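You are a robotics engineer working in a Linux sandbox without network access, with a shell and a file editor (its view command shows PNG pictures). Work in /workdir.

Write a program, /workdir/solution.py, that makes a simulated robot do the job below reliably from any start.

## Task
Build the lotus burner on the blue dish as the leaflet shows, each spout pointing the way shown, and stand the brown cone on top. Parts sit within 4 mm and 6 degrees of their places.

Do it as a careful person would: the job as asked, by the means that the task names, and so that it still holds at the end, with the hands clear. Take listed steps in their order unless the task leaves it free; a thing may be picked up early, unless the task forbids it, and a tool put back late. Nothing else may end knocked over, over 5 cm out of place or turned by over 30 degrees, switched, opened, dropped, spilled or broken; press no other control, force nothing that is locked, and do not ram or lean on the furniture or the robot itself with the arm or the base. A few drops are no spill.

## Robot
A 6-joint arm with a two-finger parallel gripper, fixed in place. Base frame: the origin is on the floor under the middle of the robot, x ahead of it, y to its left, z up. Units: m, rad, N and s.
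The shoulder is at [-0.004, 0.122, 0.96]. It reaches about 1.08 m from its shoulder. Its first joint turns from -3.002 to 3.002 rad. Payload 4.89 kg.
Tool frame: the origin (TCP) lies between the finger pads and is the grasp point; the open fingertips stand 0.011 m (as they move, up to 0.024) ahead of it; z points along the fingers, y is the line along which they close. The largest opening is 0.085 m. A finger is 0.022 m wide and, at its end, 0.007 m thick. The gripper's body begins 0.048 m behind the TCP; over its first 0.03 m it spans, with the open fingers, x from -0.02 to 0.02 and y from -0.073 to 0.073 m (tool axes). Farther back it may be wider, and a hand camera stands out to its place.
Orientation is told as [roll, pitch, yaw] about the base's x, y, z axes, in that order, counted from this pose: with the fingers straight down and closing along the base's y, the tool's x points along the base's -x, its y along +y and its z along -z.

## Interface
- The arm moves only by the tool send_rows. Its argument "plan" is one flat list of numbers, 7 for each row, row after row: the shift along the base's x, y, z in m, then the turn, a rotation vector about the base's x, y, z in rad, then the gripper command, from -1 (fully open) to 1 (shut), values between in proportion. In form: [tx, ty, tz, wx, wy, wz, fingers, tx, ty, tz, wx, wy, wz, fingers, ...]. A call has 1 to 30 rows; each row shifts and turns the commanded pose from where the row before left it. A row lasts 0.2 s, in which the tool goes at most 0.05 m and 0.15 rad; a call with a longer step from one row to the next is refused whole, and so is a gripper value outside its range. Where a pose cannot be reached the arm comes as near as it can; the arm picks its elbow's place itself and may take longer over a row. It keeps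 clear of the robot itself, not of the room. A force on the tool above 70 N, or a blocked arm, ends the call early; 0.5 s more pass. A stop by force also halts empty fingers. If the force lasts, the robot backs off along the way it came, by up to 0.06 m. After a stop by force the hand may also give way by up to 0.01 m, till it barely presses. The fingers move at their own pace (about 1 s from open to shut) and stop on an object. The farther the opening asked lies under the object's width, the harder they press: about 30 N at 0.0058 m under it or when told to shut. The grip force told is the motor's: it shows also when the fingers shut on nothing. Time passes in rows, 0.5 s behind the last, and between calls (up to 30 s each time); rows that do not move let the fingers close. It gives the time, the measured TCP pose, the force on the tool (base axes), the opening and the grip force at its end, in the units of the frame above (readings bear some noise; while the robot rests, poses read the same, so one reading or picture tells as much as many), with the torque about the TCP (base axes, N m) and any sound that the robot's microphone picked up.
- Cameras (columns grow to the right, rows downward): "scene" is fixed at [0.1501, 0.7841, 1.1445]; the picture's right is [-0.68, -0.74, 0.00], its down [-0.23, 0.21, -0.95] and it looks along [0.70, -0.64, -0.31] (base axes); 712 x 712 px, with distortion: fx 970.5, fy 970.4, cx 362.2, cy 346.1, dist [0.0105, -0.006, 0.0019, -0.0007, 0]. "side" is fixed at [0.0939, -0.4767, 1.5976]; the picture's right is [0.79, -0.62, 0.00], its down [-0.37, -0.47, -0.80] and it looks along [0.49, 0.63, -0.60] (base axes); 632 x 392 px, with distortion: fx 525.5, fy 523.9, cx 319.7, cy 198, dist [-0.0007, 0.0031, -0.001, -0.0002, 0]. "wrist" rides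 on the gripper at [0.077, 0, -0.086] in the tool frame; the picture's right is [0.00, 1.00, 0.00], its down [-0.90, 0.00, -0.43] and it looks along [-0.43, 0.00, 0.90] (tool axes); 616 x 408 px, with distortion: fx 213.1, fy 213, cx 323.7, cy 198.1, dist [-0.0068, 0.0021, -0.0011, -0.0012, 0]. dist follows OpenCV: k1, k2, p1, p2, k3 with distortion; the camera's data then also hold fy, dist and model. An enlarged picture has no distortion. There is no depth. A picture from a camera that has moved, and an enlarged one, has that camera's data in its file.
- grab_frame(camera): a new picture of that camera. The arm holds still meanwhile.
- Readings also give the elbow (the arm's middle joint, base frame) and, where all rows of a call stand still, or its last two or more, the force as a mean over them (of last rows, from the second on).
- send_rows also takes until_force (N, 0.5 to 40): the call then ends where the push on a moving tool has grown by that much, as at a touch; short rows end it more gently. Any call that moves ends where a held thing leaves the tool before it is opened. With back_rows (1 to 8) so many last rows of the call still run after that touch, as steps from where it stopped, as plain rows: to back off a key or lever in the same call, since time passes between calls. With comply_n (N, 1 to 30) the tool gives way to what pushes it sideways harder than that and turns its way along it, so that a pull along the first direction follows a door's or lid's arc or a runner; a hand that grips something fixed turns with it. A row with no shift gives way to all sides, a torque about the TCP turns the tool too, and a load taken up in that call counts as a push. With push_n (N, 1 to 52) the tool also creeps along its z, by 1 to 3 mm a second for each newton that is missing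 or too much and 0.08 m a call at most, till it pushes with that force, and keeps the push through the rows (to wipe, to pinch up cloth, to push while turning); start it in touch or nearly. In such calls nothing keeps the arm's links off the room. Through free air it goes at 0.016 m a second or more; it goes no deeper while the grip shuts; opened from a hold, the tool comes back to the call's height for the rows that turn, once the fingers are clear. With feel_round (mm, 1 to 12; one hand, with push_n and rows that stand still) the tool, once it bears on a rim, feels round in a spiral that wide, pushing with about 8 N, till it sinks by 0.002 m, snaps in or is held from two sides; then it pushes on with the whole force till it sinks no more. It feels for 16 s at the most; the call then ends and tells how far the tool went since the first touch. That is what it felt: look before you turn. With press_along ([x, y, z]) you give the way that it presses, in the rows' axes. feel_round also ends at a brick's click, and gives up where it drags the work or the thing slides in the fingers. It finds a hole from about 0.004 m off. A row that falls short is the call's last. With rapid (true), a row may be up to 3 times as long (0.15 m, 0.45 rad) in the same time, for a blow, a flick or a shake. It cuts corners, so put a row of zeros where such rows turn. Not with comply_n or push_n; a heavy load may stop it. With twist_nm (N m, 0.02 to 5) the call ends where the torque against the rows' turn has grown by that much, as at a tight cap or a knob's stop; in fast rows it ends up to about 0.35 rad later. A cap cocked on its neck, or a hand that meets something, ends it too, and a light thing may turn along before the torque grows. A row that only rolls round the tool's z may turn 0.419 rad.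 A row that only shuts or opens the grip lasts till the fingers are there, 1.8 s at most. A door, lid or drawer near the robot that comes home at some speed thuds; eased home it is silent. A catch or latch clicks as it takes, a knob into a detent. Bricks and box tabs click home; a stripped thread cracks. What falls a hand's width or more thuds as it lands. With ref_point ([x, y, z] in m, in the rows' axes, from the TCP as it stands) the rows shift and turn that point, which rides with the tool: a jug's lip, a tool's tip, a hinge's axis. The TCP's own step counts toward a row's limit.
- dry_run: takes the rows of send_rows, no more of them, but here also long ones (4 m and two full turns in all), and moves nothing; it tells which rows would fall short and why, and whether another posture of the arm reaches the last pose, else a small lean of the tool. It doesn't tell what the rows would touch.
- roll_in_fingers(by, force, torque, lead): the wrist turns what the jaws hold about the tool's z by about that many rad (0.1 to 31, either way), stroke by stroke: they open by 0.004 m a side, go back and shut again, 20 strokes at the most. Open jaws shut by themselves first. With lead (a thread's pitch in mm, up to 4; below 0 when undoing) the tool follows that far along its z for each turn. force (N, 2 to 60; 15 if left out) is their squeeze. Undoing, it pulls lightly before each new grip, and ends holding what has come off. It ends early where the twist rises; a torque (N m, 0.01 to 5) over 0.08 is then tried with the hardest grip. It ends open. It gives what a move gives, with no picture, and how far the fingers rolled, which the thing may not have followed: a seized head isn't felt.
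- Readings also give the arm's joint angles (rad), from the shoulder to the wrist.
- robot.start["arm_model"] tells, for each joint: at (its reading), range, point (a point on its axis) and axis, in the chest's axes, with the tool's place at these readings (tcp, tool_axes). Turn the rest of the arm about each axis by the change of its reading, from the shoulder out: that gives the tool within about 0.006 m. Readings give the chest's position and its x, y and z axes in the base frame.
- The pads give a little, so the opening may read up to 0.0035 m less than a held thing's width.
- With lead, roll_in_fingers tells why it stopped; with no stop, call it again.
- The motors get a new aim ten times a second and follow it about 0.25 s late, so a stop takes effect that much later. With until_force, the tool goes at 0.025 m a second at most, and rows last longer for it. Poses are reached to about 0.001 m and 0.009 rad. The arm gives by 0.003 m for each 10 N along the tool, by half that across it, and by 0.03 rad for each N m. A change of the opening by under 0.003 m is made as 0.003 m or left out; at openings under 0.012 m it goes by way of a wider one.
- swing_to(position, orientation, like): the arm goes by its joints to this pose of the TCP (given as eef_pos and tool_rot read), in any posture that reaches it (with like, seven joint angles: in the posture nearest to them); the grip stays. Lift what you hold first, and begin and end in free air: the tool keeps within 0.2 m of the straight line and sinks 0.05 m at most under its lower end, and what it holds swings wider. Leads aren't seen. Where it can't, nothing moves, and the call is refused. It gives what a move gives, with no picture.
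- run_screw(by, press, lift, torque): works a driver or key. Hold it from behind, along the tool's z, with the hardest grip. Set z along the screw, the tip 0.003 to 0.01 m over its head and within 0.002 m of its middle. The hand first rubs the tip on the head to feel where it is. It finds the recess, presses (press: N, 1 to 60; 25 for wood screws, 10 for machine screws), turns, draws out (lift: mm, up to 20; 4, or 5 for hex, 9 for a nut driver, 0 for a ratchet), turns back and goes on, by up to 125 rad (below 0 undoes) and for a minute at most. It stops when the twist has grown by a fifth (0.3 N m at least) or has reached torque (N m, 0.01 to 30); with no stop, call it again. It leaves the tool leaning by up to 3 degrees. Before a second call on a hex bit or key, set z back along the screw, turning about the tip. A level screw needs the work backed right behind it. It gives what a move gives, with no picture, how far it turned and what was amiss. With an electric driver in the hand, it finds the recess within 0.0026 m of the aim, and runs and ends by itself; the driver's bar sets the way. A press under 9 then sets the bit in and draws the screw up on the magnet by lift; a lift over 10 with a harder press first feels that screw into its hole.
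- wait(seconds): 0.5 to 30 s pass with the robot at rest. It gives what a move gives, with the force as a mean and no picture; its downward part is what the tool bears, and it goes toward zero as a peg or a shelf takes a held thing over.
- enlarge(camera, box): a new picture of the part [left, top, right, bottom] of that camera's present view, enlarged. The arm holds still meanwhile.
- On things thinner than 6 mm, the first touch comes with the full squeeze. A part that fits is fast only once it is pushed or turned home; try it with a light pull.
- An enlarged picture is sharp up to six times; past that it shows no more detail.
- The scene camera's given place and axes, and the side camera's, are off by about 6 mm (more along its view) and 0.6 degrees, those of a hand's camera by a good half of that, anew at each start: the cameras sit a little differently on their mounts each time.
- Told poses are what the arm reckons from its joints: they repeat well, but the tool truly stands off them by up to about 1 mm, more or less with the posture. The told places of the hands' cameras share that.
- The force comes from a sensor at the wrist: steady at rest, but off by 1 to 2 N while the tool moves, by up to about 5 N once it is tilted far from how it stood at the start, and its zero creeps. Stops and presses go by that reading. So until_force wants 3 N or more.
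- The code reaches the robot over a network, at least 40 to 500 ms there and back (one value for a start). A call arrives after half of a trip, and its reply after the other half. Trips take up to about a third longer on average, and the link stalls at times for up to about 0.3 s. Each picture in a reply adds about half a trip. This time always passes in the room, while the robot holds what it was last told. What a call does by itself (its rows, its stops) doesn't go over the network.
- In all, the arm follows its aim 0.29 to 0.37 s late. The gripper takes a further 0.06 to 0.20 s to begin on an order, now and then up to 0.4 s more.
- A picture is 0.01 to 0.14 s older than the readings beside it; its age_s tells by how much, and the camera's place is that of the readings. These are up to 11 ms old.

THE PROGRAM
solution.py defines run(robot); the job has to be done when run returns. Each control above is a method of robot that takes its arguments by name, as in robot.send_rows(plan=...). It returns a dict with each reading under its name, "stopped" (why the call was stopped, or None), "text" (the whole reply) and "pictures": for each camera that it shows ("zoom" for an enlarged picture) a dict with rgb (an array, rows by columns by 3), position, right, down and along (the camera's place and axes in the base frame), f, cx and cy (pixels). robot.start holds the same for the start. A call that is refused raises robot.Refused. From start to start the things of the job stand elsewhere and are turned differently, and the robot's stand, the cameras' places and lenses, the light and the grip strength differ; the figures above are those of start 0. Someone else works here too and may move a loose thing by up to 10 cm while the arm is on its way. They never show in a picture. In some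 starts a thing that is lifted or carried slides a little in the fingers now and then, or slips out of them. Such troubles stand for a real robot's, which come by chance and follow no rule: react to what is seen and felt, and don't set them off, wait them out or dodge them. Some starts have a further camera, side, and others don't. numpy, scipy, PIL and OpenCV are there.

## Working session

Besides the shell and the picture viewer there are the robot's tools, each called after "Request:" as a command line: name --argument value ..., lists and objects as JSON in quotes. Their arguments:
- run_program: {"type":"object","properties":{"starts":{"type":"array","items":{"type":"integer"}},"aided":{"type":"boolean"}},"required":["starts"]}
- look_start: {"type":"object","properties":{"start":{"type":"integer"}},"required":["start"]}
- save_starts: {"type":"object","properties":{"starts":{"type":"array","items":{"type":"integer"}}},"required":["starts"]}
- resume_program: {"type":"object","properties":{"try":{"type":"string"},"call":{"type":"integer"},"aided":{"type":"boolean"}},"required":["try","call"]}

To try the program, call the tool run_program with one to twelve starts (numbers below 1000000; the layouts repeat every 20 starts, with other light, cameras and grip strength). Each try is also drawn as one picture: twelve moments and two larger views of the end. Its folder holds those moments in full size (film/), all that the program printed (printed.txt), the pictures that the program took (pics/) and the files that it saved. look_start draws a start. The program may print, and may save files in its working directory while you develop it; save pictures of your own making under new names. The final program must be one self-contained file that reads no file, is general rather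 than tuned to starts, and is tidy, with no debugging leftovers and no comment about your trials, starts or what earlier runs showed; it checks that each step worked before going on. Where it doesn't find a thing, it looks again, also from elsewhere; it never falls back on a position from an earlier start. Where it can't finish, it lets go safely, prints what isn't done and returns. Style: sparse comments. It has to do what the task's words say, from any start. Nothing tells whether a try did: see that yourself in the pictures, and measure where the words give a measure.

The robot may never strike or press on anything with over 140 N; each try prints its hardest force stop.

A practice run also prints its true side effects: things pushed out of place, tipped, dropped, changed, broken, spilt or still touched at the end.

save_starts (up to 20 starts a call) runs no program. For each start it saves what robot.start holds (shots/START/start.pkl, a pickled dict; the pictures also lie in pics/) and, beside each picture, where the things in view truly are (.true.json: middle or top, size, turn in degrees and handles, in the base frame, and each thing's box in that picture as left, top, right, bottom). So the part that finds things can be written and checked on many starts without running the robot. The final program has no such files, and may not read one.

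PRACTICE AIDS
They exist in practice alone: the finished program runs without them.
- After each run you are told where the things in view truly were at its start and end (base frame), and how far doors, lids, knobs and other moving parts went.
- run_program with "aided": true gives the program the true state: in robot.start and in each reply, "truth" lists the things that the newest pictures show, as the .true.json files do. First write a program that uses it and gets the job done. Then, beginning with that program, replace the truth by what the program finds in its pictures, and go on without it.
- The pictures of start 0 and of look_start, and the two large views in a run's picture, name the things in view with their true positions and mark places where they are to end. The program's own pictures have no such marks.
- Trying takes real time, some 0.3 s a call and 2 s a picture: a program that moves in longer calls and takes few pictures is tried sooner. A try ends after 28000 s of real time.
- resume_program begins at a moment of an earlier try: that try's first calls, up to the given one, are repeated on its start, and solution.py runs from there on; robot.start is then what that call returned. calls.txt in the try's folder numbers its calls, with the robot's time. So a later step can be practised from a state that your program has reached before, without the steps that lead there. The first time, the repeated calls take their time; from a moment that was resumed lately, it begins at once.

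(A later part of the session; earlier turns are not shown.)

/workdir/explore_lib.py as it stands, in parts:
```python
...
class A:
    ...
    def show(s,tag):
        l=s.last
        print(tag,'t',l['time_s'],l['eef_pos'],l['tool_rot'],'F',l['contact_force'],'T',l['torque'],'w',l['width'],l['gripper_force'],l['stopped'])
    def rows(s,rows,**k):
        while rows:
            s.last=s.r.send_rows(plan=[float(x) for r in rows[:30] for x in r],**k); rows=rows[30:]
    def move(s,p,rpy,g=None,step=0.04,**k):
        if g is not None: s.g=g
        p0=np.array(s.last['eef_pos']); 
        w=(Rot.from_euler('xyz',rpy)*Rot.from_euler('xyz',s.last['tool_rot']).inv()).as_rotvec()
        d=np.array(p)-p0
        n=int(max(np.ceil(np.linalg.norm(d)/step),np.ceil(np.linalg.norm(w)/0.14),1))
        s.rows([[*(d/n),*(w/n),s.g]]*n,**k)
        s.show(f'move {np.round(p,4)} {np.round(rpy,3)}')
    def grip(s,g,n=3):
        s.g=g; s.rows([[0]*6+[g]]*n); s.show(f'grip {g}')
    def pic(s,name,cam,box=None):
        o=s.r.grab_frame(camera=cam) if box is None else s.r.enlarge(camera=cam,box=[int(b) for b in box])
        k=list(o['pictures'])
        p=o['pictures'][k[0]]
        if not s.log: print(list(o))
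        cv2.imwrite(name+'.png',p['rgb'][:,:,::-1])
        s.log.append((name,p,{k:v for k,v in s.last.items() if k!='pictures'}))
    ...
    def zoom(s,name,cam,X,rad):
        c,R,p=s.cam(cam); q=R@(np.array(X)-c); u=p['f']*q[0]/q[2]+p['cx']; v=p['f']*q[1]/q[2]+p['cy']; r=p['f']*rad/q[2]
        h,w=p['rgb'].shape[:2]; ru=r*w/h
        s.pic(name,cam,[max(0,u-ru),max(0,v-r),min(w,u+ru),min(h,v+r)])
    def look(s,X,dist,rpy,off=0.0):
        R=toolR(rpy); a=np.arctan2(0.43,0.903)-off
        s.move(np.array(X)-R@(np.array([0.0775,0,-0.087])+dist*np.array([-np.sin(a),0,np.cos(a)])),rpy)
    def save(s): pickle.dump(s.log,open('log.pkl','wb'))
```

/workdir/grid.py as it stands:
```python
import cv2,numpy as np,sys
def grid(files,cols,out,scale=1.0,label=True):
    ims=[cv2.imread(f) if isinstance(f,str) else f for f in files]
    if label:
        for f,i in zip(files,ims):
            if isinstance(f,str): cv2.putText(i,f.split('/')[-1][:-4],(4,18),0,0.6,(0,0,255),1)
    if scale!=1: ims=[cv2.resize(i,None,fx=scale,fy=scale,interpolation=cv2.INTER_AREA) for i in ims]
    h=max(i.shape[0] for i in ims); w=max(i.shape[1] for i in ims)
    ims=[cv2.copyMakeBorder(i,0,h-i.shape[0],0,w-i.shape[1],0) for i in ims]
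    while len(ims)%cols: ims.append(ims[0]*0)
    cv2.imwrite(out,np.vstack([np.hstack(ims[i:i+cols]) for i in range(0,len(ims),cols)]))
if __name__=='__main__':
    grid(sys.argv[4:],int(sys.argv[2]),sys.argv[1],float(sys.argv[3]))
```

View /workdir/tmp/a.png

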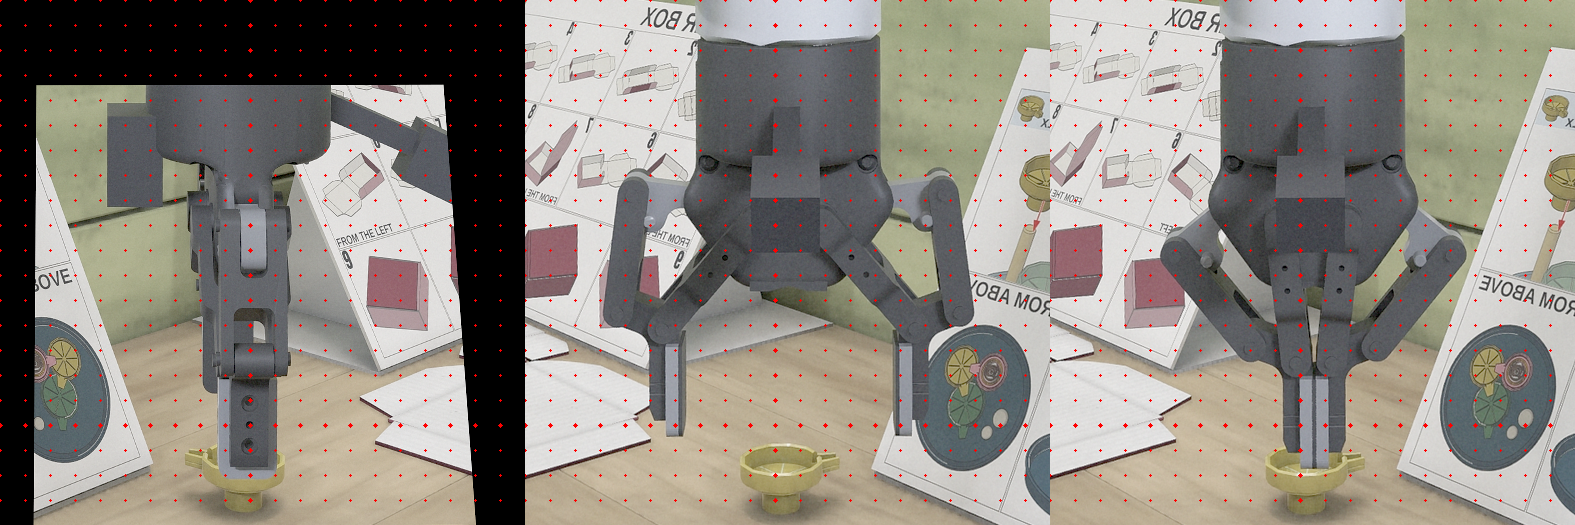

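```bash
cd /workdir
cat explore_lib.py > solution.py; cat >> solution.py <<'EOF'
def tip(w): return 0.011+0.92*(np.sqrt(0.05715**2-(w/2-0.005)**2)-0.043)
def G(w): return 1-2*w/0.085
class B(A):
    def go(s,p,yaw,g=None,step=0.03,**k):
        if g is not None: s.g=g
        r=s.last['tool_rot']; d=np.array(p)-s.last['eef_pos']; yaw=np.radians(yaw)
        n=int(max(np.ceil(np.linalg.norm(d)/step),np.ceil(abs(yaw-r[2])/0.14),1))
        s.rows([[*(d/n),0,0,(yaw-r[2])/n,s.g]]*n,**k); s.show(f'go {np.round(p,4)}')
        if 'sound' in s.last['text'] or s.last['stopped']: print('   TEXT',s.last['text'].replace('\n',' | '))
    def dz(s,dz,n=1,**k):
        s.rows([[0,0,dz/n,0,0,0,s.g]]*n,**k); s.show(f'dz {dz} {k}')
        if len(s.last['text'].split('\n'))>12: print('   TEXT',[t for t in s.last['text'].split('\n') if not t.startswith(('time','eef','tool_rot','contact_force','torque','width','grip','joint','elbow','chest'))])
def run(robot):
    a=B(robot)
    S={'s':[0.7165,0.2517],'m':[0.75615,0.22645],'l':[0.7602,0.2736]}
    def job(n,xy,z,yaw,w,to,zto,yaw2,safe):
        a.go([*a.last['eef_pos'][:2],safe],np.degrees(a.last['tool_rot'][2]))
        a.go([*xy,safe],yaw,G(w+0.016))
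        a.go([*xy,z+0.04],yaw); a.zoom(n+'_pre','wrist',[*xy,z-0.03],0.05)
        a.go([*xy,z],yaw,step=0.01); a.zoom(n+'_at','wrist',[*xy,z-0.03],0.05)
        a.grip(1,1); p0=np.array(a.last['eef_pos']); a.zoom(n+'_grip','wrist',[*xy,z-0.03],0.05)
        a.dz(0.03,5); a.go([*xy,safe],yaw)
        a.zoom(n+'_up','wrist',np.array(a.last['eef_pos'])-[0,0,0.03],0.05)
        a.go([*to,safe],yaw2)
        to=np.array(to)+p0[:2]*0
        a.go([*to,zto+0.03],yaw2,step=0.015); a.go([*to,zto+0.03],yaw2)
        a.zoom(n+'_over','wrist',[*to,zto-0.01],0.05); a.zoom(n+'_overS','scene',[*to,zto-0.01],0.06)
        a.dz(-0.04,20,until_force=5)
        a.dz(0,3)
        a.dz(-0.01,10,until_force=12)
        a.dz(0,3)
        a.zoom(n+'_in','wrist',[*to,zto-0.03],0.05); a.zoom(n+'_inS','scene',[*to,zto-0.02],0.06)
        a.dz(0.003); a.grip(G(w+0.012),1)
        a.dz(0.05,4); a.zoom(n+'_done','wrist',[*to,zto-0.02],0.05)
        print([ (t['name'][:5],t['centre'],t['yaw'],t['tilt'],t['foot_top_z']) for t in robot.grab_frame(camera='scene')['truth'] if 'size' in t])
    a.go([0.6,0.35,0.99],0)
    job('l',[0.733,0.422],0.858-0.005,0,0.012,S['l'],0.865-0.005,0,0.95)
    job('m',[0.688,0.421],0.822-0.005,0,0.012,S['m'],0.829-0.005,90,0.99)
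    job('s',[0.741,0.377],0.786+0.007,-90,0.012,S['s'],0.793+0.007,0,0.94)
    job('g',[0.6000,0.0883],0.755+tip(0.056),-117.6,0.056,S['s'],0.755+tip(0.056)+0.04,-1.9,0.92)
    job('y',[0.7706,0.0445],0.755+tip(0.05),7.7,0.05,S['m'],0.755+tip(0.05)+0.076,132.4,0.92)
    job('p',[0.5782,0.2939],0.755+tip(0.044),-106.5,0.044,S['l'],0.755+tip(0.044)+0.112,100,0.94)
    job('c',[0.808,0.447],0.752+tip(0.02),-90,0.02,S['l'],0.752+tip(0.02)+0.13,0,0.97)
    a.go([0.6,0.25,1.0],0)
    a.zoom('end','scene',[0.74,0.256,0.83],0.1)
    a.save()
EOF
```

```text
(no output)
```

Request:
run_program --starts '[0]' --aided true

```text
start 0: the program ran to its end; ended at 280 s after 192 calls; force stops 0; side effects: none; picture: runs/004_start0/film.png
truly, at the start (base frame, m): short brass stem middle [0.741, 0.377, 0.763], turned -13.0 degrees; green leaf bowl middle [0.603, 0.093, 0.755], turned 48.0 degrees; medium brass stem middle [0.688, 0.421, 0.781], turned 91.0 degrees; yellow leaf bowl middle [0.776, 0.047, 0.755], turned 23.0 degrees; long brass stem middle [0.733, 0.422, 0.799], turned 91.0 degrees; pink leaf bowl middle [0.581, 0.299, 0.755], turned 59.0 degrees; brown smoke-fall cone middle [0.808, 0.447, 0.761], turned 93.0 degrees; blue pond dish middle [0.726, 0.256, 0.754], turned -89.0 degrees
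truly, at the end (base frame, m): short brass stem middle [0.716, 0.252, 0.772], turned 77.0 degrees; green leaf bowl middle [0.711, 0.254, 0.796], turned 163.0 degrees; medium brass stem middle [0.755, 0.227, 0.79], turned -179.0 degrees; yellow leaf bowl middle [0.751, 0.23, 0.832], turned 148.0 degrees; long brass stem middle [0.759, 0.274, 0.808], turned 92.0 degrees; pink leaf bowl middle [0.759, 0.268, 0.868], turned -95.0 degrees; brown smoke-fall cone middle [0.76, 0.274, 0.892], turned -178.0 degrees; blue pond dish middle [0.726, 0.256, 0.754], turned -89.0 degrees; burner leaflet middle [0.936, 0.26, 0.873], turned -89.0 degrees
truly, parts that move: sampler box lid flap turns from 90 (shut) to 0 (open) degrees: 0 at the start, 0 to 0 on the way, 0 at the end; sampler box left lid wing turns from 90 (shut) to 0 (open) degrees: 0 at the start, 0 to 0 on the way, 0 at the end; sampler box lid turns from 90 (shut) to 0 (open) degrees: 0 at the start, 0 to 0 on the way, 0 at the end; sampler box right lid wing turns from 90 (shut) to 0 (open) degrees: 0 at the start, 0 to 0 on the way, 0 at the end; sampler box back wall turns from 90 (shut) to 0 (open) degrees: -0 at the start, -0 to -0 on the way, -0 at the end; sampler box right back ear turns from 90 (shut) to 0 (open) degrees: 0 at the start, 0 to 0 on the way, 0 at the end
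.002] F [-0.4, -0.2, 0.1] T [0.04, -0.05, 0.01] w 0.0192 29.7 None
go [0.7602 0.2736 0.9358] t 261.3 [0.7597, 0.2733, 0.9356] [0.0, 0.0, -0.002] F [0.0, -0.3, 0.6] T [0.06, 0.0, 0.02] w 0.0192 30.1 None
dz -0.04 {'until_force': 5} t 266.4 [0.7599, 0.2733, 0.9079] [0.0, 0.0, -0.002] F [-0.5, -0.1, 1.1] T [0.02, -0.08, 0.01] w 0.0192 30.0 stopped in row 17: the force on the tool changed by as much as was asked; the commanded pose now lies on the row's line, as far along as the tool got
   TEXT ["stopped in row 17: the force on the tool changed by as much as was asked; the commanded pose now lies on the row's line, as far along as the tool got"]
dz 0 {} t 267.8 [0.7599, 0.2734, 0.9079] [0.0, 0.0, -0.002] F [-0.5, -0.3, 1.0] T [0.05, -0.07, 0.0] w 0.0192 30.0 None
   TEXT ['mean force: [-0.48, -0.18, 1.06]']
dz -0.01 {'until_force': 12} t 270.4 [0.7601, 0.2736, 0.9079] [0.0, -0.005, -0.002] F [-0.4, -0.2, 1.9] T [0.03, -0.03, 0.01] w 0.0192 29.6 stopped in row 9: the force on the tool changed by as much as was asked; the commanded pose now lies on the row's line, as far along as the tool got
   TEXT ["stopped in row 9: the force on the tool changed by as much as was asked; the commanded pose now lies on the row's line, as far along as the tool got"]
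dz 0 {} t 271.9 [0.7601, 0.2736, 0.9079] [0.002, -0.005, -0.002] F [-0.4, -0.3, 1.5] T [0.05, -0.03, 0.0] w 0.0192 29.3 None
   TEXT ['mean force: [-0.37, -0.25, 1.35]']
dz 0.003 {} t 273.8 [0.76, 0.2736, 0.9102] [0.002, -0.005, -0.002] F [-0.2, -0.4, 0.0] T [0.05, -0.03, -0.02] w 0.0192 30.1 None
grip 0.24705882352941178 t 275.3 [0.76, 0.2737, 0.9101] [0.002, -0.005, -0.002] F [-0.3, -0.6, 0.1] T [0.08, -0.05, -0.02] w 0.0316 0.1 None
dz 0.05 {} t 277.0 [0.7591, 0.273, 0.961] [0.002, -0.005, -0.002] F [-0.5, -0.2, 0.1] T [0.05, -0.07, -0.01] w 0.0316 0.0 None
[('short', [0.716, 0.252, 0.772], 77.0, 0, [0.749, 0.795]), ('green', [0.711, 0.254, 0.796], 163.0, 0, [0.781, 0.811]), ('mediu', [0.755, 0.227, 0.79], -179.0, 0, [0.749, 0.831]), ('yello', [0.751, 0.23, 0.832], 148.0, 0, [0.817, 0.847]), ('long ', [0.759, 0.274, 0.808], 92.0, 0, [0.749, 0.867]), ('pink ', [0.759, 0.268, 0.868], -95.0, 0, [0.853, 0.883]), ('brown', [0.76, 0.274, 0.892], -178.0, 0, [0.871, 0.913]), ('blue ', [0.726, 0.256, 0.754], -89.0, 0, [0.74, 0.769]), ('burne', [0.936, 0.26, 0.873], -89.0, 0, [0.74, 1.005])]
go [0.6  0.25 1.  ] t 279.9 [0.5998, 0.2502, 0.9992] [0.002, -0.007, -0.002] F [0.0, 0.0, 0.6] T [0.0, 0.01, 0.0] w 0.0316 0.1 None
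```

```bash
cd /workdir/runs/004_start0; grep -v "TEXT\|^\[(" printed.txt | grep -v "^go" | sed 's/stopped in row \([0-9]*\).*/STOP \1/; s/t [0-9.]* \[/[/; s/{.until_force.: /uf/; s/{} //' | cut -c1-150; python3 ../../grid.py /workdir/tmp/a.png 5 0.5 {l,s,g,p,c}_{at,up,over,in,done}.png; python3 ../../grid.py /workdir/tmp/b.png 4 0.5 {s,g,y,p}_inS.png c_overS.png c_inS.png m_inS.png end.png
```

```text
['stopped', 'text', '3.36 times; it has an f, cx and cy of its own', 'truth', 'pictures']
grip 1 [0.7328, 0.4214, 0.853] [0.0, 0.0, -0.002] F [0.2, 0.0, 0.4] T [0.0, 0.02, 0.01] w 0.012 29.7 None
dz 0.03 [0.7324, 0.4214, 0.8831] [0.0, 0.0, -0.002] F [0.3, 0.0, -0.7] T [0.02, 0.05, -0.01] w 0.012 30.1 None
dz -0.04 uf5} [0.7595, 0.2735, 0.8617] [-0.002, 0.0, -0.002] F [0.2, 0.3, -0.2] T [-0.03, -0.02, 0.0] w 0.012 28.9 STOP 17
dz 0 [0.7595, 0.2735, 0.8617] [-0.002, 0.0, -0.002] F [0.1, 0.4, 0.2] T [-0.05, -0.01, 0.01] w 0.012 29.9 None
dz -0.01 uf12} [0.7598, 0.2735, 0.8617] [-0.002, 0.0, -0.002] F [0.2, 0.4, 0.5] T [-0.04, -0.02, 0.01] w 0.012 29.8 STOP 7
dz 0 [0.7598, 0.2735, 0.8617] [-0.002, 0.0, -0.002] F [0.1, 0.4, 0.2] T [-0.07, 0.0, 0.01] w 0.012 29.7 None
dz 0.003 [0.7598, 0.2734, 0.8647] [-0.002, 0.0, -0.002] F [0.2, 0.3, -0.4] T [-0.04, 0.02, 0.0] w 0.012 30.0 None
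grip 0.43529411764705883 [0.7599, 0.2734, 0.8648] [-0.002, 0.0, -0.002] F [0.4, 0.2, 0.1] T [-0.02, 0.05, 0.0] w 0.0236 0.0 None
dz 0.05 [0.7595, 0.2735, 0.9146] [-0.002, 0.0, -0.002] F [0.3, 0.4, 0.4] T [-0.05, 0.05, 0.0] w 0.0236 0.0 None
grip 1 [0.6882, 0.4213, 0.8178] [0.0, 0.0, 0.007] F [0.4, -0.5, 0.6] T [0.04, 0.06, 0.0] w 0.012 30.5 None
dz 0.03 [0.6877, 0.421, 0.8471] [0.0, 0.0, 0.007] F [0.1, -0.1, -0.3] T [0.02, 0.01, -0.01] w 0.012 29.7 None
dz -0.04 uf5} [0.7562, 0.2263, 0.8266] [0.005, 0.0, 1.569] F [0.7, -0.2, 0.6] T [0.0, 0.08, 0.0] w 0.012 29.9 STOP 17
dz 0 [0.7562, 0.2263, 0.8266] [0.005, 0.0, 1.569] F [0.5, -0.5, 0.2] T [0.06, 0.05, 0.0] w 0.012 30.0 None
dz -0.01 uf12} [0.7562, 0.2264, 0.8266] [0.005, 0.002, 1.569] F [0.6, -0.3, 0.1] T [-0.02, 0.01, 0.01] w 0.012 29.6 STOP 7
dz 0 [0.7557, 0.2263, 0.8266] [0.0, 0.0, 1.57] F [0.4, -0.3, 0.2] T [0.01, 0.07, 0.0] w 0.012 29.8 None
dz 0.003 [0.7557, 0.2262, 0.8298] [0.0, 0.0, 1.57] F [0.1, -0.5, -0.1] T [0.06, 0.02, -0.01] w 0.012 29.5 None
grip 0.43529411764705883 [0.7557, 0.2262, 0.8298] [0.0, 0.0, 1.57] F [0.5, -0.3, 0.0] T [0.04, 0.08, -0.02] w 0.0236 0.1 None
dz 0.05 [0.7556, 0.2262, 0.8801] [0.0, 0.0, 1.57] F [0.1, -0.1, 0.1] T [0.01, 0.02, -0.02] w 0.0236 0.0 None
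grip 1 [0.7407, 0.3767, 0.7922] [0.0, 0.0, -1.566] F [0.0, 0.1, 0.6] T [-0.03, -0.03, 0.0] w 0.0116 29.4 None
dz 0.03 [0.7408, 0.3768, 0.8227] [0.0, 0.0, -1.566] F [0.0, -0.2, 0.0] T [0.01, 0.01, -0.02] w 0.0116 30.2 None
dz -0.04 uf5} [0.7166, 0.2516, 0.8013] [-0.002, -0.004, -0.003] F [0.6, 0.0, 0.3] T [0.02, 0.08, -0.01] w 0.0116 29.4 STOP 17
dz 0 [0.7166, 0.2516, 0.8013] [-0.002, -0.004, -0.003] F [0.1, -0.3, 0.5] T [0.06, 0.04, 0.0] w 0.0116 29.9 None
dz -0.01 uf12} [0.7166, 0.2516, 0.8012] [-0.002, -0.004, -0.003] F [0.2, -0.1, 1.0] T [0.03, 0.07, 0.0] w 0.0116 29.9 STOP 7
dz 0 [0.7166, 0.2517, 0.8012] [-0.002, -0.004, -0.003] F [0.2, -0.2, 0.4] T [0.03, 0.04, 0.0] w 0.0116 29.5 None
dz 0.003 [0.7168, 0.2516, 0.8043] [-0.002, -0.004, -0.003] F [0.6, 0.0, 0.1] T [0.01, 0.11, 0.0] w 0.0116 29.8 None
grip 0.43529411764705883 [0.7168, 0.2516, 0.8042] [-0.002, -0.004, -0.003] F [0.3, 0.2, 0.2] T [-0.03, 0.06, 0.0] w 0.0236 0.0 None
dz 0.05 [0.7165, 0.2514, 0.8538] [-0.002, -0.004, -0.003] F [0.2, -0.3, 0.1] T [0.03, 0.05, -0.02] w 0.0236 0.0 None
grip 1 [0.5998, 0.0879, 0.7749] [0.002, 0.002, -2.053] F [0.2, 0.0, 0.4] T [-0.03, 0.03, 0.01] w 0.0576 29.6 None
dz 0.03 [0.5998, 0.088, 0.8044] [0.002, 0.002, -2.053] F [0.0, -0.3, -0.7] T [0.03, 0.01, -0.02] w 0.0576 29.9 None
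dz -0.04 uf5} [0.7169, 0.2517, 0.816] [0.002, -0.002, -0.031] F [-0.5, -0.3, 1.0] T [0.04, -0.04, 0.0] w 0.0576 29.8 STOP 17
dz 0 [0.7169, 0.2517, 0.816] [0.002, -0.003, -0.031] F [-0.4, -0.1, 0.6] T [0.01, -0.03, 0.01] w 0.0576 29.4 None
dz -0.01 uf12} [0.7173, 0.2517, 0.816] [0.002, -0.003, -0.031] F [0.5, 0.0, 1.6] T [-0.02, 0.05, 0.02] w 0.0576 29.8 STOP 8
dz 0 [0.7173, 0.2517, 0.816] [0.002, -0.003, -0.031] F [0.3, 0.0, 1.1] T [0.02, 0.03, 0.01] w 0.0576 29.5 None
dz 0.003 [0.7168, 0.2518, 0.819] [0.002, -0.003, -0.031] F [0.4, -0.1, -0.5] T [0.04, 0.08, -0.01] w 0.0576 29.9 None
grip -0.6000000000000001 [0.7168, 0.2517, 0.8186] [0.002, -0.003, -0.031] F [0.2, -0.1, -0.2] T [0.03, 0.06, -0.01] w 0.0688 0.1 None
dz 0.05 [0.717, 0.2517, 0.8683] [0.002, -0.003, -0.031] F [-0.1, 0.0, -0.3] T [-0.01, 0.0, 0.0] w 0.0688 0.1 None
grip 1 [0.7706, 0.0445, 0.7766] [0.002, -0.003, 0.138] F [0.2, -0.3, 2.9] T [0.04, 0.05, 0.01] w 0.052 29.7 None
dz 0.03 [0.77, 0.0447, 0.8057] [0.002, -0.002, 0.138] F [0.4, 0.3, -0.2] T [-0.05, 0.06, -0.02] w 0.052 29.2 None
dz -0.04 uf5} [0.7562, 0.2266, 0.8535] [0.002, -0.002, 2.316] F [0.2, -0.3, 0.1] T [0.01, 0.04, 0.01] w 0.052 28.8 STOP 17
dz 0 [0.7563, 0.2266, 0.8535] [0.002, -0.002, 2.316] F [0.2, -0.4, -0.1] T [0.04, 0.03, 0.02] w 0.052 29.8 None
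dz -0.01 uf12} [0.7567, 0.2267, 0.8535] [0.002, -0.002, 2.316] F [-0.1, -0.5, 0.7] T [0.06, -0.02, 0.0] w 0.052 29.4 STOP 8
dz 0 [0.7567, 0.2268, 0.8535] [0.002, -0.002, 2.316] F [0.0, -0.3, 0.9] T [0.03, -0.01, 0.0] w 0.052 29.8 None
dz 0.003 [0.7562, 0.2274, 0.8566] [0.002, -0.002, 2.316] F [-0.2, -0.2, -0.6] T [0.03, -0.05, 0.0] w 0.052 29.4 None
grip -0.45882352941176463 [0.7562, 0.2274, 0.8566] [0.002, -0.002, 2.316] F [0.0, -0.1, -0.3] T [0.03, -0.01, -0.01] w 0.0628 0.0 None
dz 0.05 [0.7558, 0.2269, 0.9064] [0.0, -0.002, 2.316] F [0.4, -0.3, 0.0] T [0.04, 0.07, 0.0] w 0.0628 0.1 None
grip 1 [0.5781, 0.2934, 0.7774] [0.001, -0.002, -1.86] F [-0.2, -0.5, 0.3] T [0.08, -0.02, 0.0] w 0.046 29.4 None
dz 0.03 [0.578, 0.2933, 0.8076] [0.001, -0.002, -1.86] F [0.1, -0.1, -0.5] T [0.02, 0.01, -0.02] w 0.046 30.0 None
dz -0.04 uf5} [0.761, 0.2735, 0.8907] [-0.002, -0.005, 1.745] F [-0.6, -0.5, 1.7] T [0.08, -0.07, 0.0] w 0.046 29.0 STOP 17
dz 0 [0.761, 0.2734, 0.8907] [-0.002, -0.005, 1.745] F [-0.6, -0.3, 1.1] T [0.05, -0.07, 0.01] w 0.046 29.6 None
dz -0.01 uf12} [0.7616, 0.2731, 0.8906] [-0.002, -0.005, 1.745] F [-0.4, 0.3, 0.8] T [-0.04, -0.04, 0.0] w 0.046 29.9 STOP 9
dz 0 [0.7608, 0.2723, 0.8904] [-0.002, -0.005, 1.745] F [-0.1, 0.3, 0.0] T [-0.02, -0.01, -0.02] w 0.046 29.0 None
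dz 0.003 [0.7607, 0.2726, 0.8934] [-0.002, -0.005, 1.745] F [-0.1, -0.3, -0.7] T [0.05, -0.03, -0.01] w 0.046 29.8 None
grip -0.31764705882352917 [0.7608, 0.2727, 0.8933] [0.005, 0.0, 1.745] F [-0.3, -0.3, 0.3] T [0.06, -0.03, 0.0] w 0.0564 0.0 None
dz 0.05 [0.7608, 0.273, 0.943] [0.004, 0.0, 1.745] F [0.2, 0.0, 0.1] T [0.0, 0.02, -0.01] w 0.0568 0.1 None
grip 1 [0.8083, 0.4468, 0.7764] [-0.002, 0.0, -1.576] F [-0.2, -0.2, 0.3] T [0.03, 0.0, 0.01] w 0.0192 29.6 None
dz 0.03 [0.8081, 0.4466, 0.8059] [-0.002, 0.0, -1.576] F [0.2, 0.3, -0.1] T [-0.05, 0.04, -0.01] w 0.0192 29.9 None
dz -0.04 uf5} [0.7599, 0.2733, 0.9079] [0.0, 0.0, -0.002] F [-0.5, -0.1, 1.1] T [0.02, -0.08, 0.01] w 0.0192 30.0 STOP 17
dz 0 [0.7599, 0.2734, 0.9079] [0.0, 0.0, -0.002] F [-0.5, -0.3, 1.0] T [0.05, -0.07, 0.0] w 0.0192 30.0 None
dz -0.01 uf12} [0.7601, 0.2736, 0.9079] [0.0, -0.005, -0.002] F [-0.4, -0.2, 1.9] T [0.03, -0.03, 0.01] w 0.0192 29.6 STOP 9
dz 0 [0.7601, 0.2736, 0.9079] [0.002, -0.005, -0.002] F [-0.4, -0.3, 1.5] T [0.05, -0.03, 0.0] w 0.0192 29.3 None
dz 0.003 [0.76, 0.2736, 0.9102] [0.002, -0.005, -0.002] F [-0.2, -0.4, 0.0] T [0.05, -0.03, -0.02] w 0.0192 30.1 None
grip 0.24705882352941178 [0.76, 0.2737, 0.9101] [0.002, -0.005, -0.002] F [-0.3, -0.6, 0.1] T [0.08, -0.05, -0.02] w 0.0316 0.1 None
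dz 0.05 [0.7591, 0.273, 0.961] [0.002, -0.005, -0.002] F [-0.5, -0.2, 0.1] T [0.05, -0.07, -0.01] w 0.0316 0.0 None
```

View /workdir/tmp/a.png

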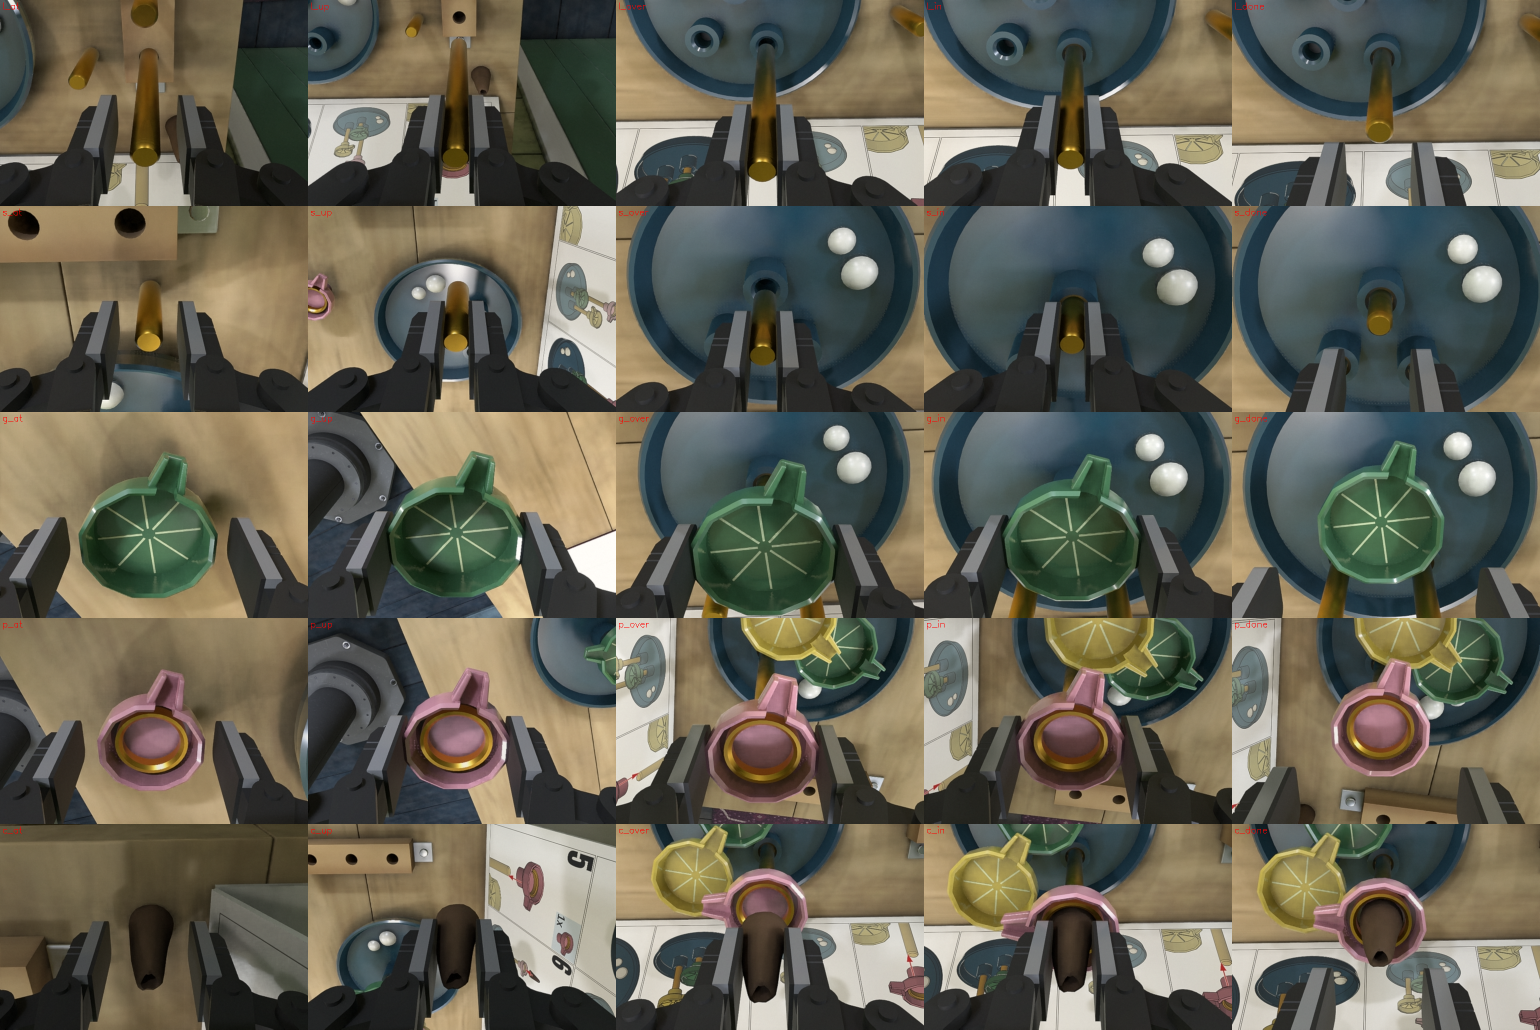

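View /workdir/tmp/b.png

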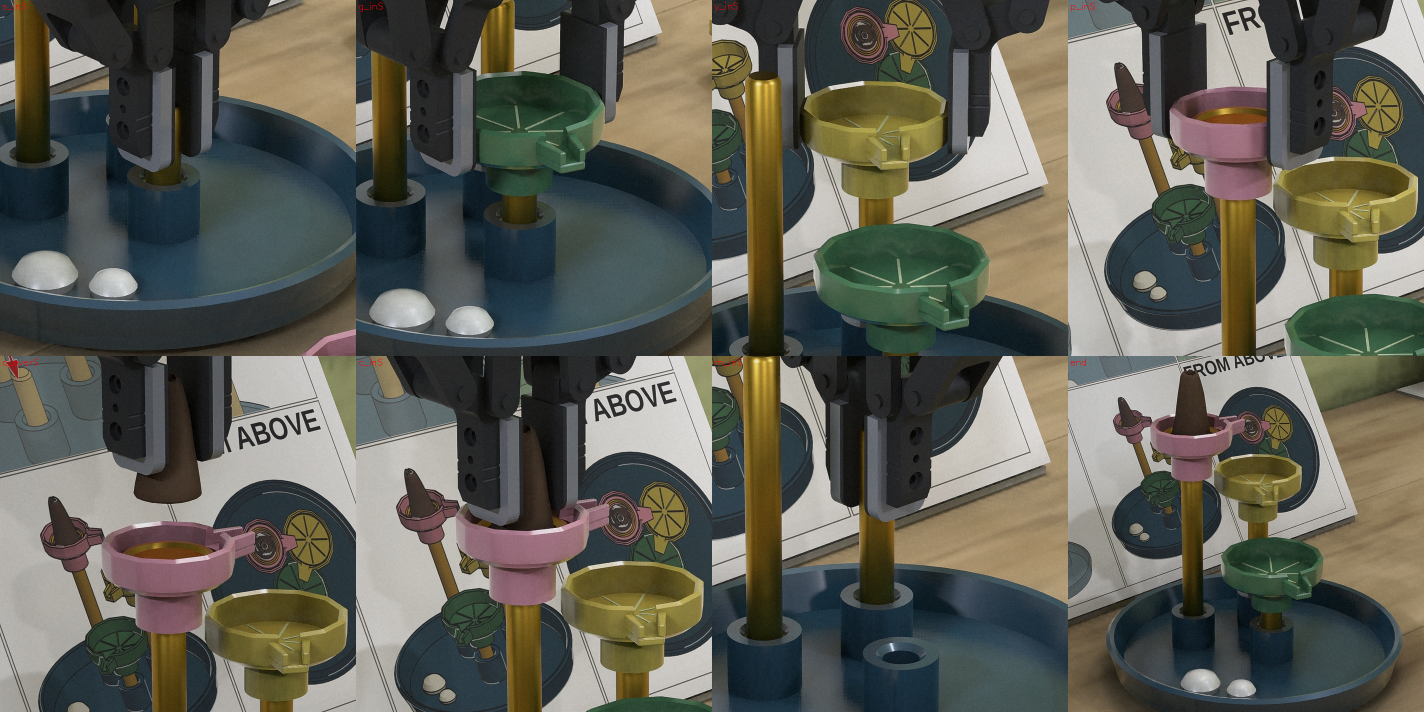

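```bash
cd /workdir
cat explore_lib.py > solution.py; cat >> solution.py <<'EOF'
def run(robot):
    a=A(robot); a.show=lambda t:None
    T={}
    def note(o):
        for t in o.get('truth',[]):
            if 'size' in t: T[t['name']]=t
    note(robot.start)
    L=T['long brass stem']; th=np.radians(L['yaw']-180); Q=np.array([[np.cos(th),-np.sin(th)],[np.sin(th),np.cos(th)]])
    c=np.array(L['centre'][:2])-Q@[-0.165,0.01]; yaw=th+np.pi/2
    def W(x,y,z): return np.array([*(c+Q@[x,y]),z])
    a.move(W(0,-0.07,1.02),[0,0,yaw])
    a.pic('top','wrist',[110,0,530,280])
    for i,x in enumerate((-0.25,-0.08,0.09,0.26)):
        a.move(W(x,-0.07,1.0),[0,0,yaw]); a.pic(f'v{i}','wrist',[140,0,500,240])
    D=W(0.006,0.018,0.765)
    for i,(rpy,d) in enumerate([([0,0,0],0.28),([0,0,-1.7],0.21),([0,0,0],0.21),([0,0,1.7],0.21),([0,-0.5,0],0.25),([0,0.3,0],0.23)]):
        a.look(D,d,np.array(rpy)+[0,0,yaw],0.25)
        a.zoom(f'd{i}','wrist',D if i else W(0,0,0.76),0.06 if i else 0.1)
    a.move(W(0,-0.07,0.95),[0,0,yaw])
    note(robot.grab_frame(camera='side' if 'side' in robot.start['pictures'] else 'scene'))
    rng=np.random.default_rng(int(c[0]*1e5))
    for n,t in T.items():
        if 'leaflet' in n or 'dish' in n or 'sampler' in n: continue
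        X=np.array(t['centre']); k=n.split()[0]
        for i in range(2):
            y=rng.uniform(-1.5,1.5)
            if i==0: a.move([X[0],X[1],0.92],[0,0,y])
            else: a.move([X[0]+0.05*np.cos(y),X[1]+0.05*np.sin(y),0.9],[0,0,y])
            a.zoom(f'{k}{i}','wrist',X,0.06 if k!='long' else 0.07)
    a.log.append(('truth',T,(c,th)))
    a.save()
EOF
```

```text
(no output)
```

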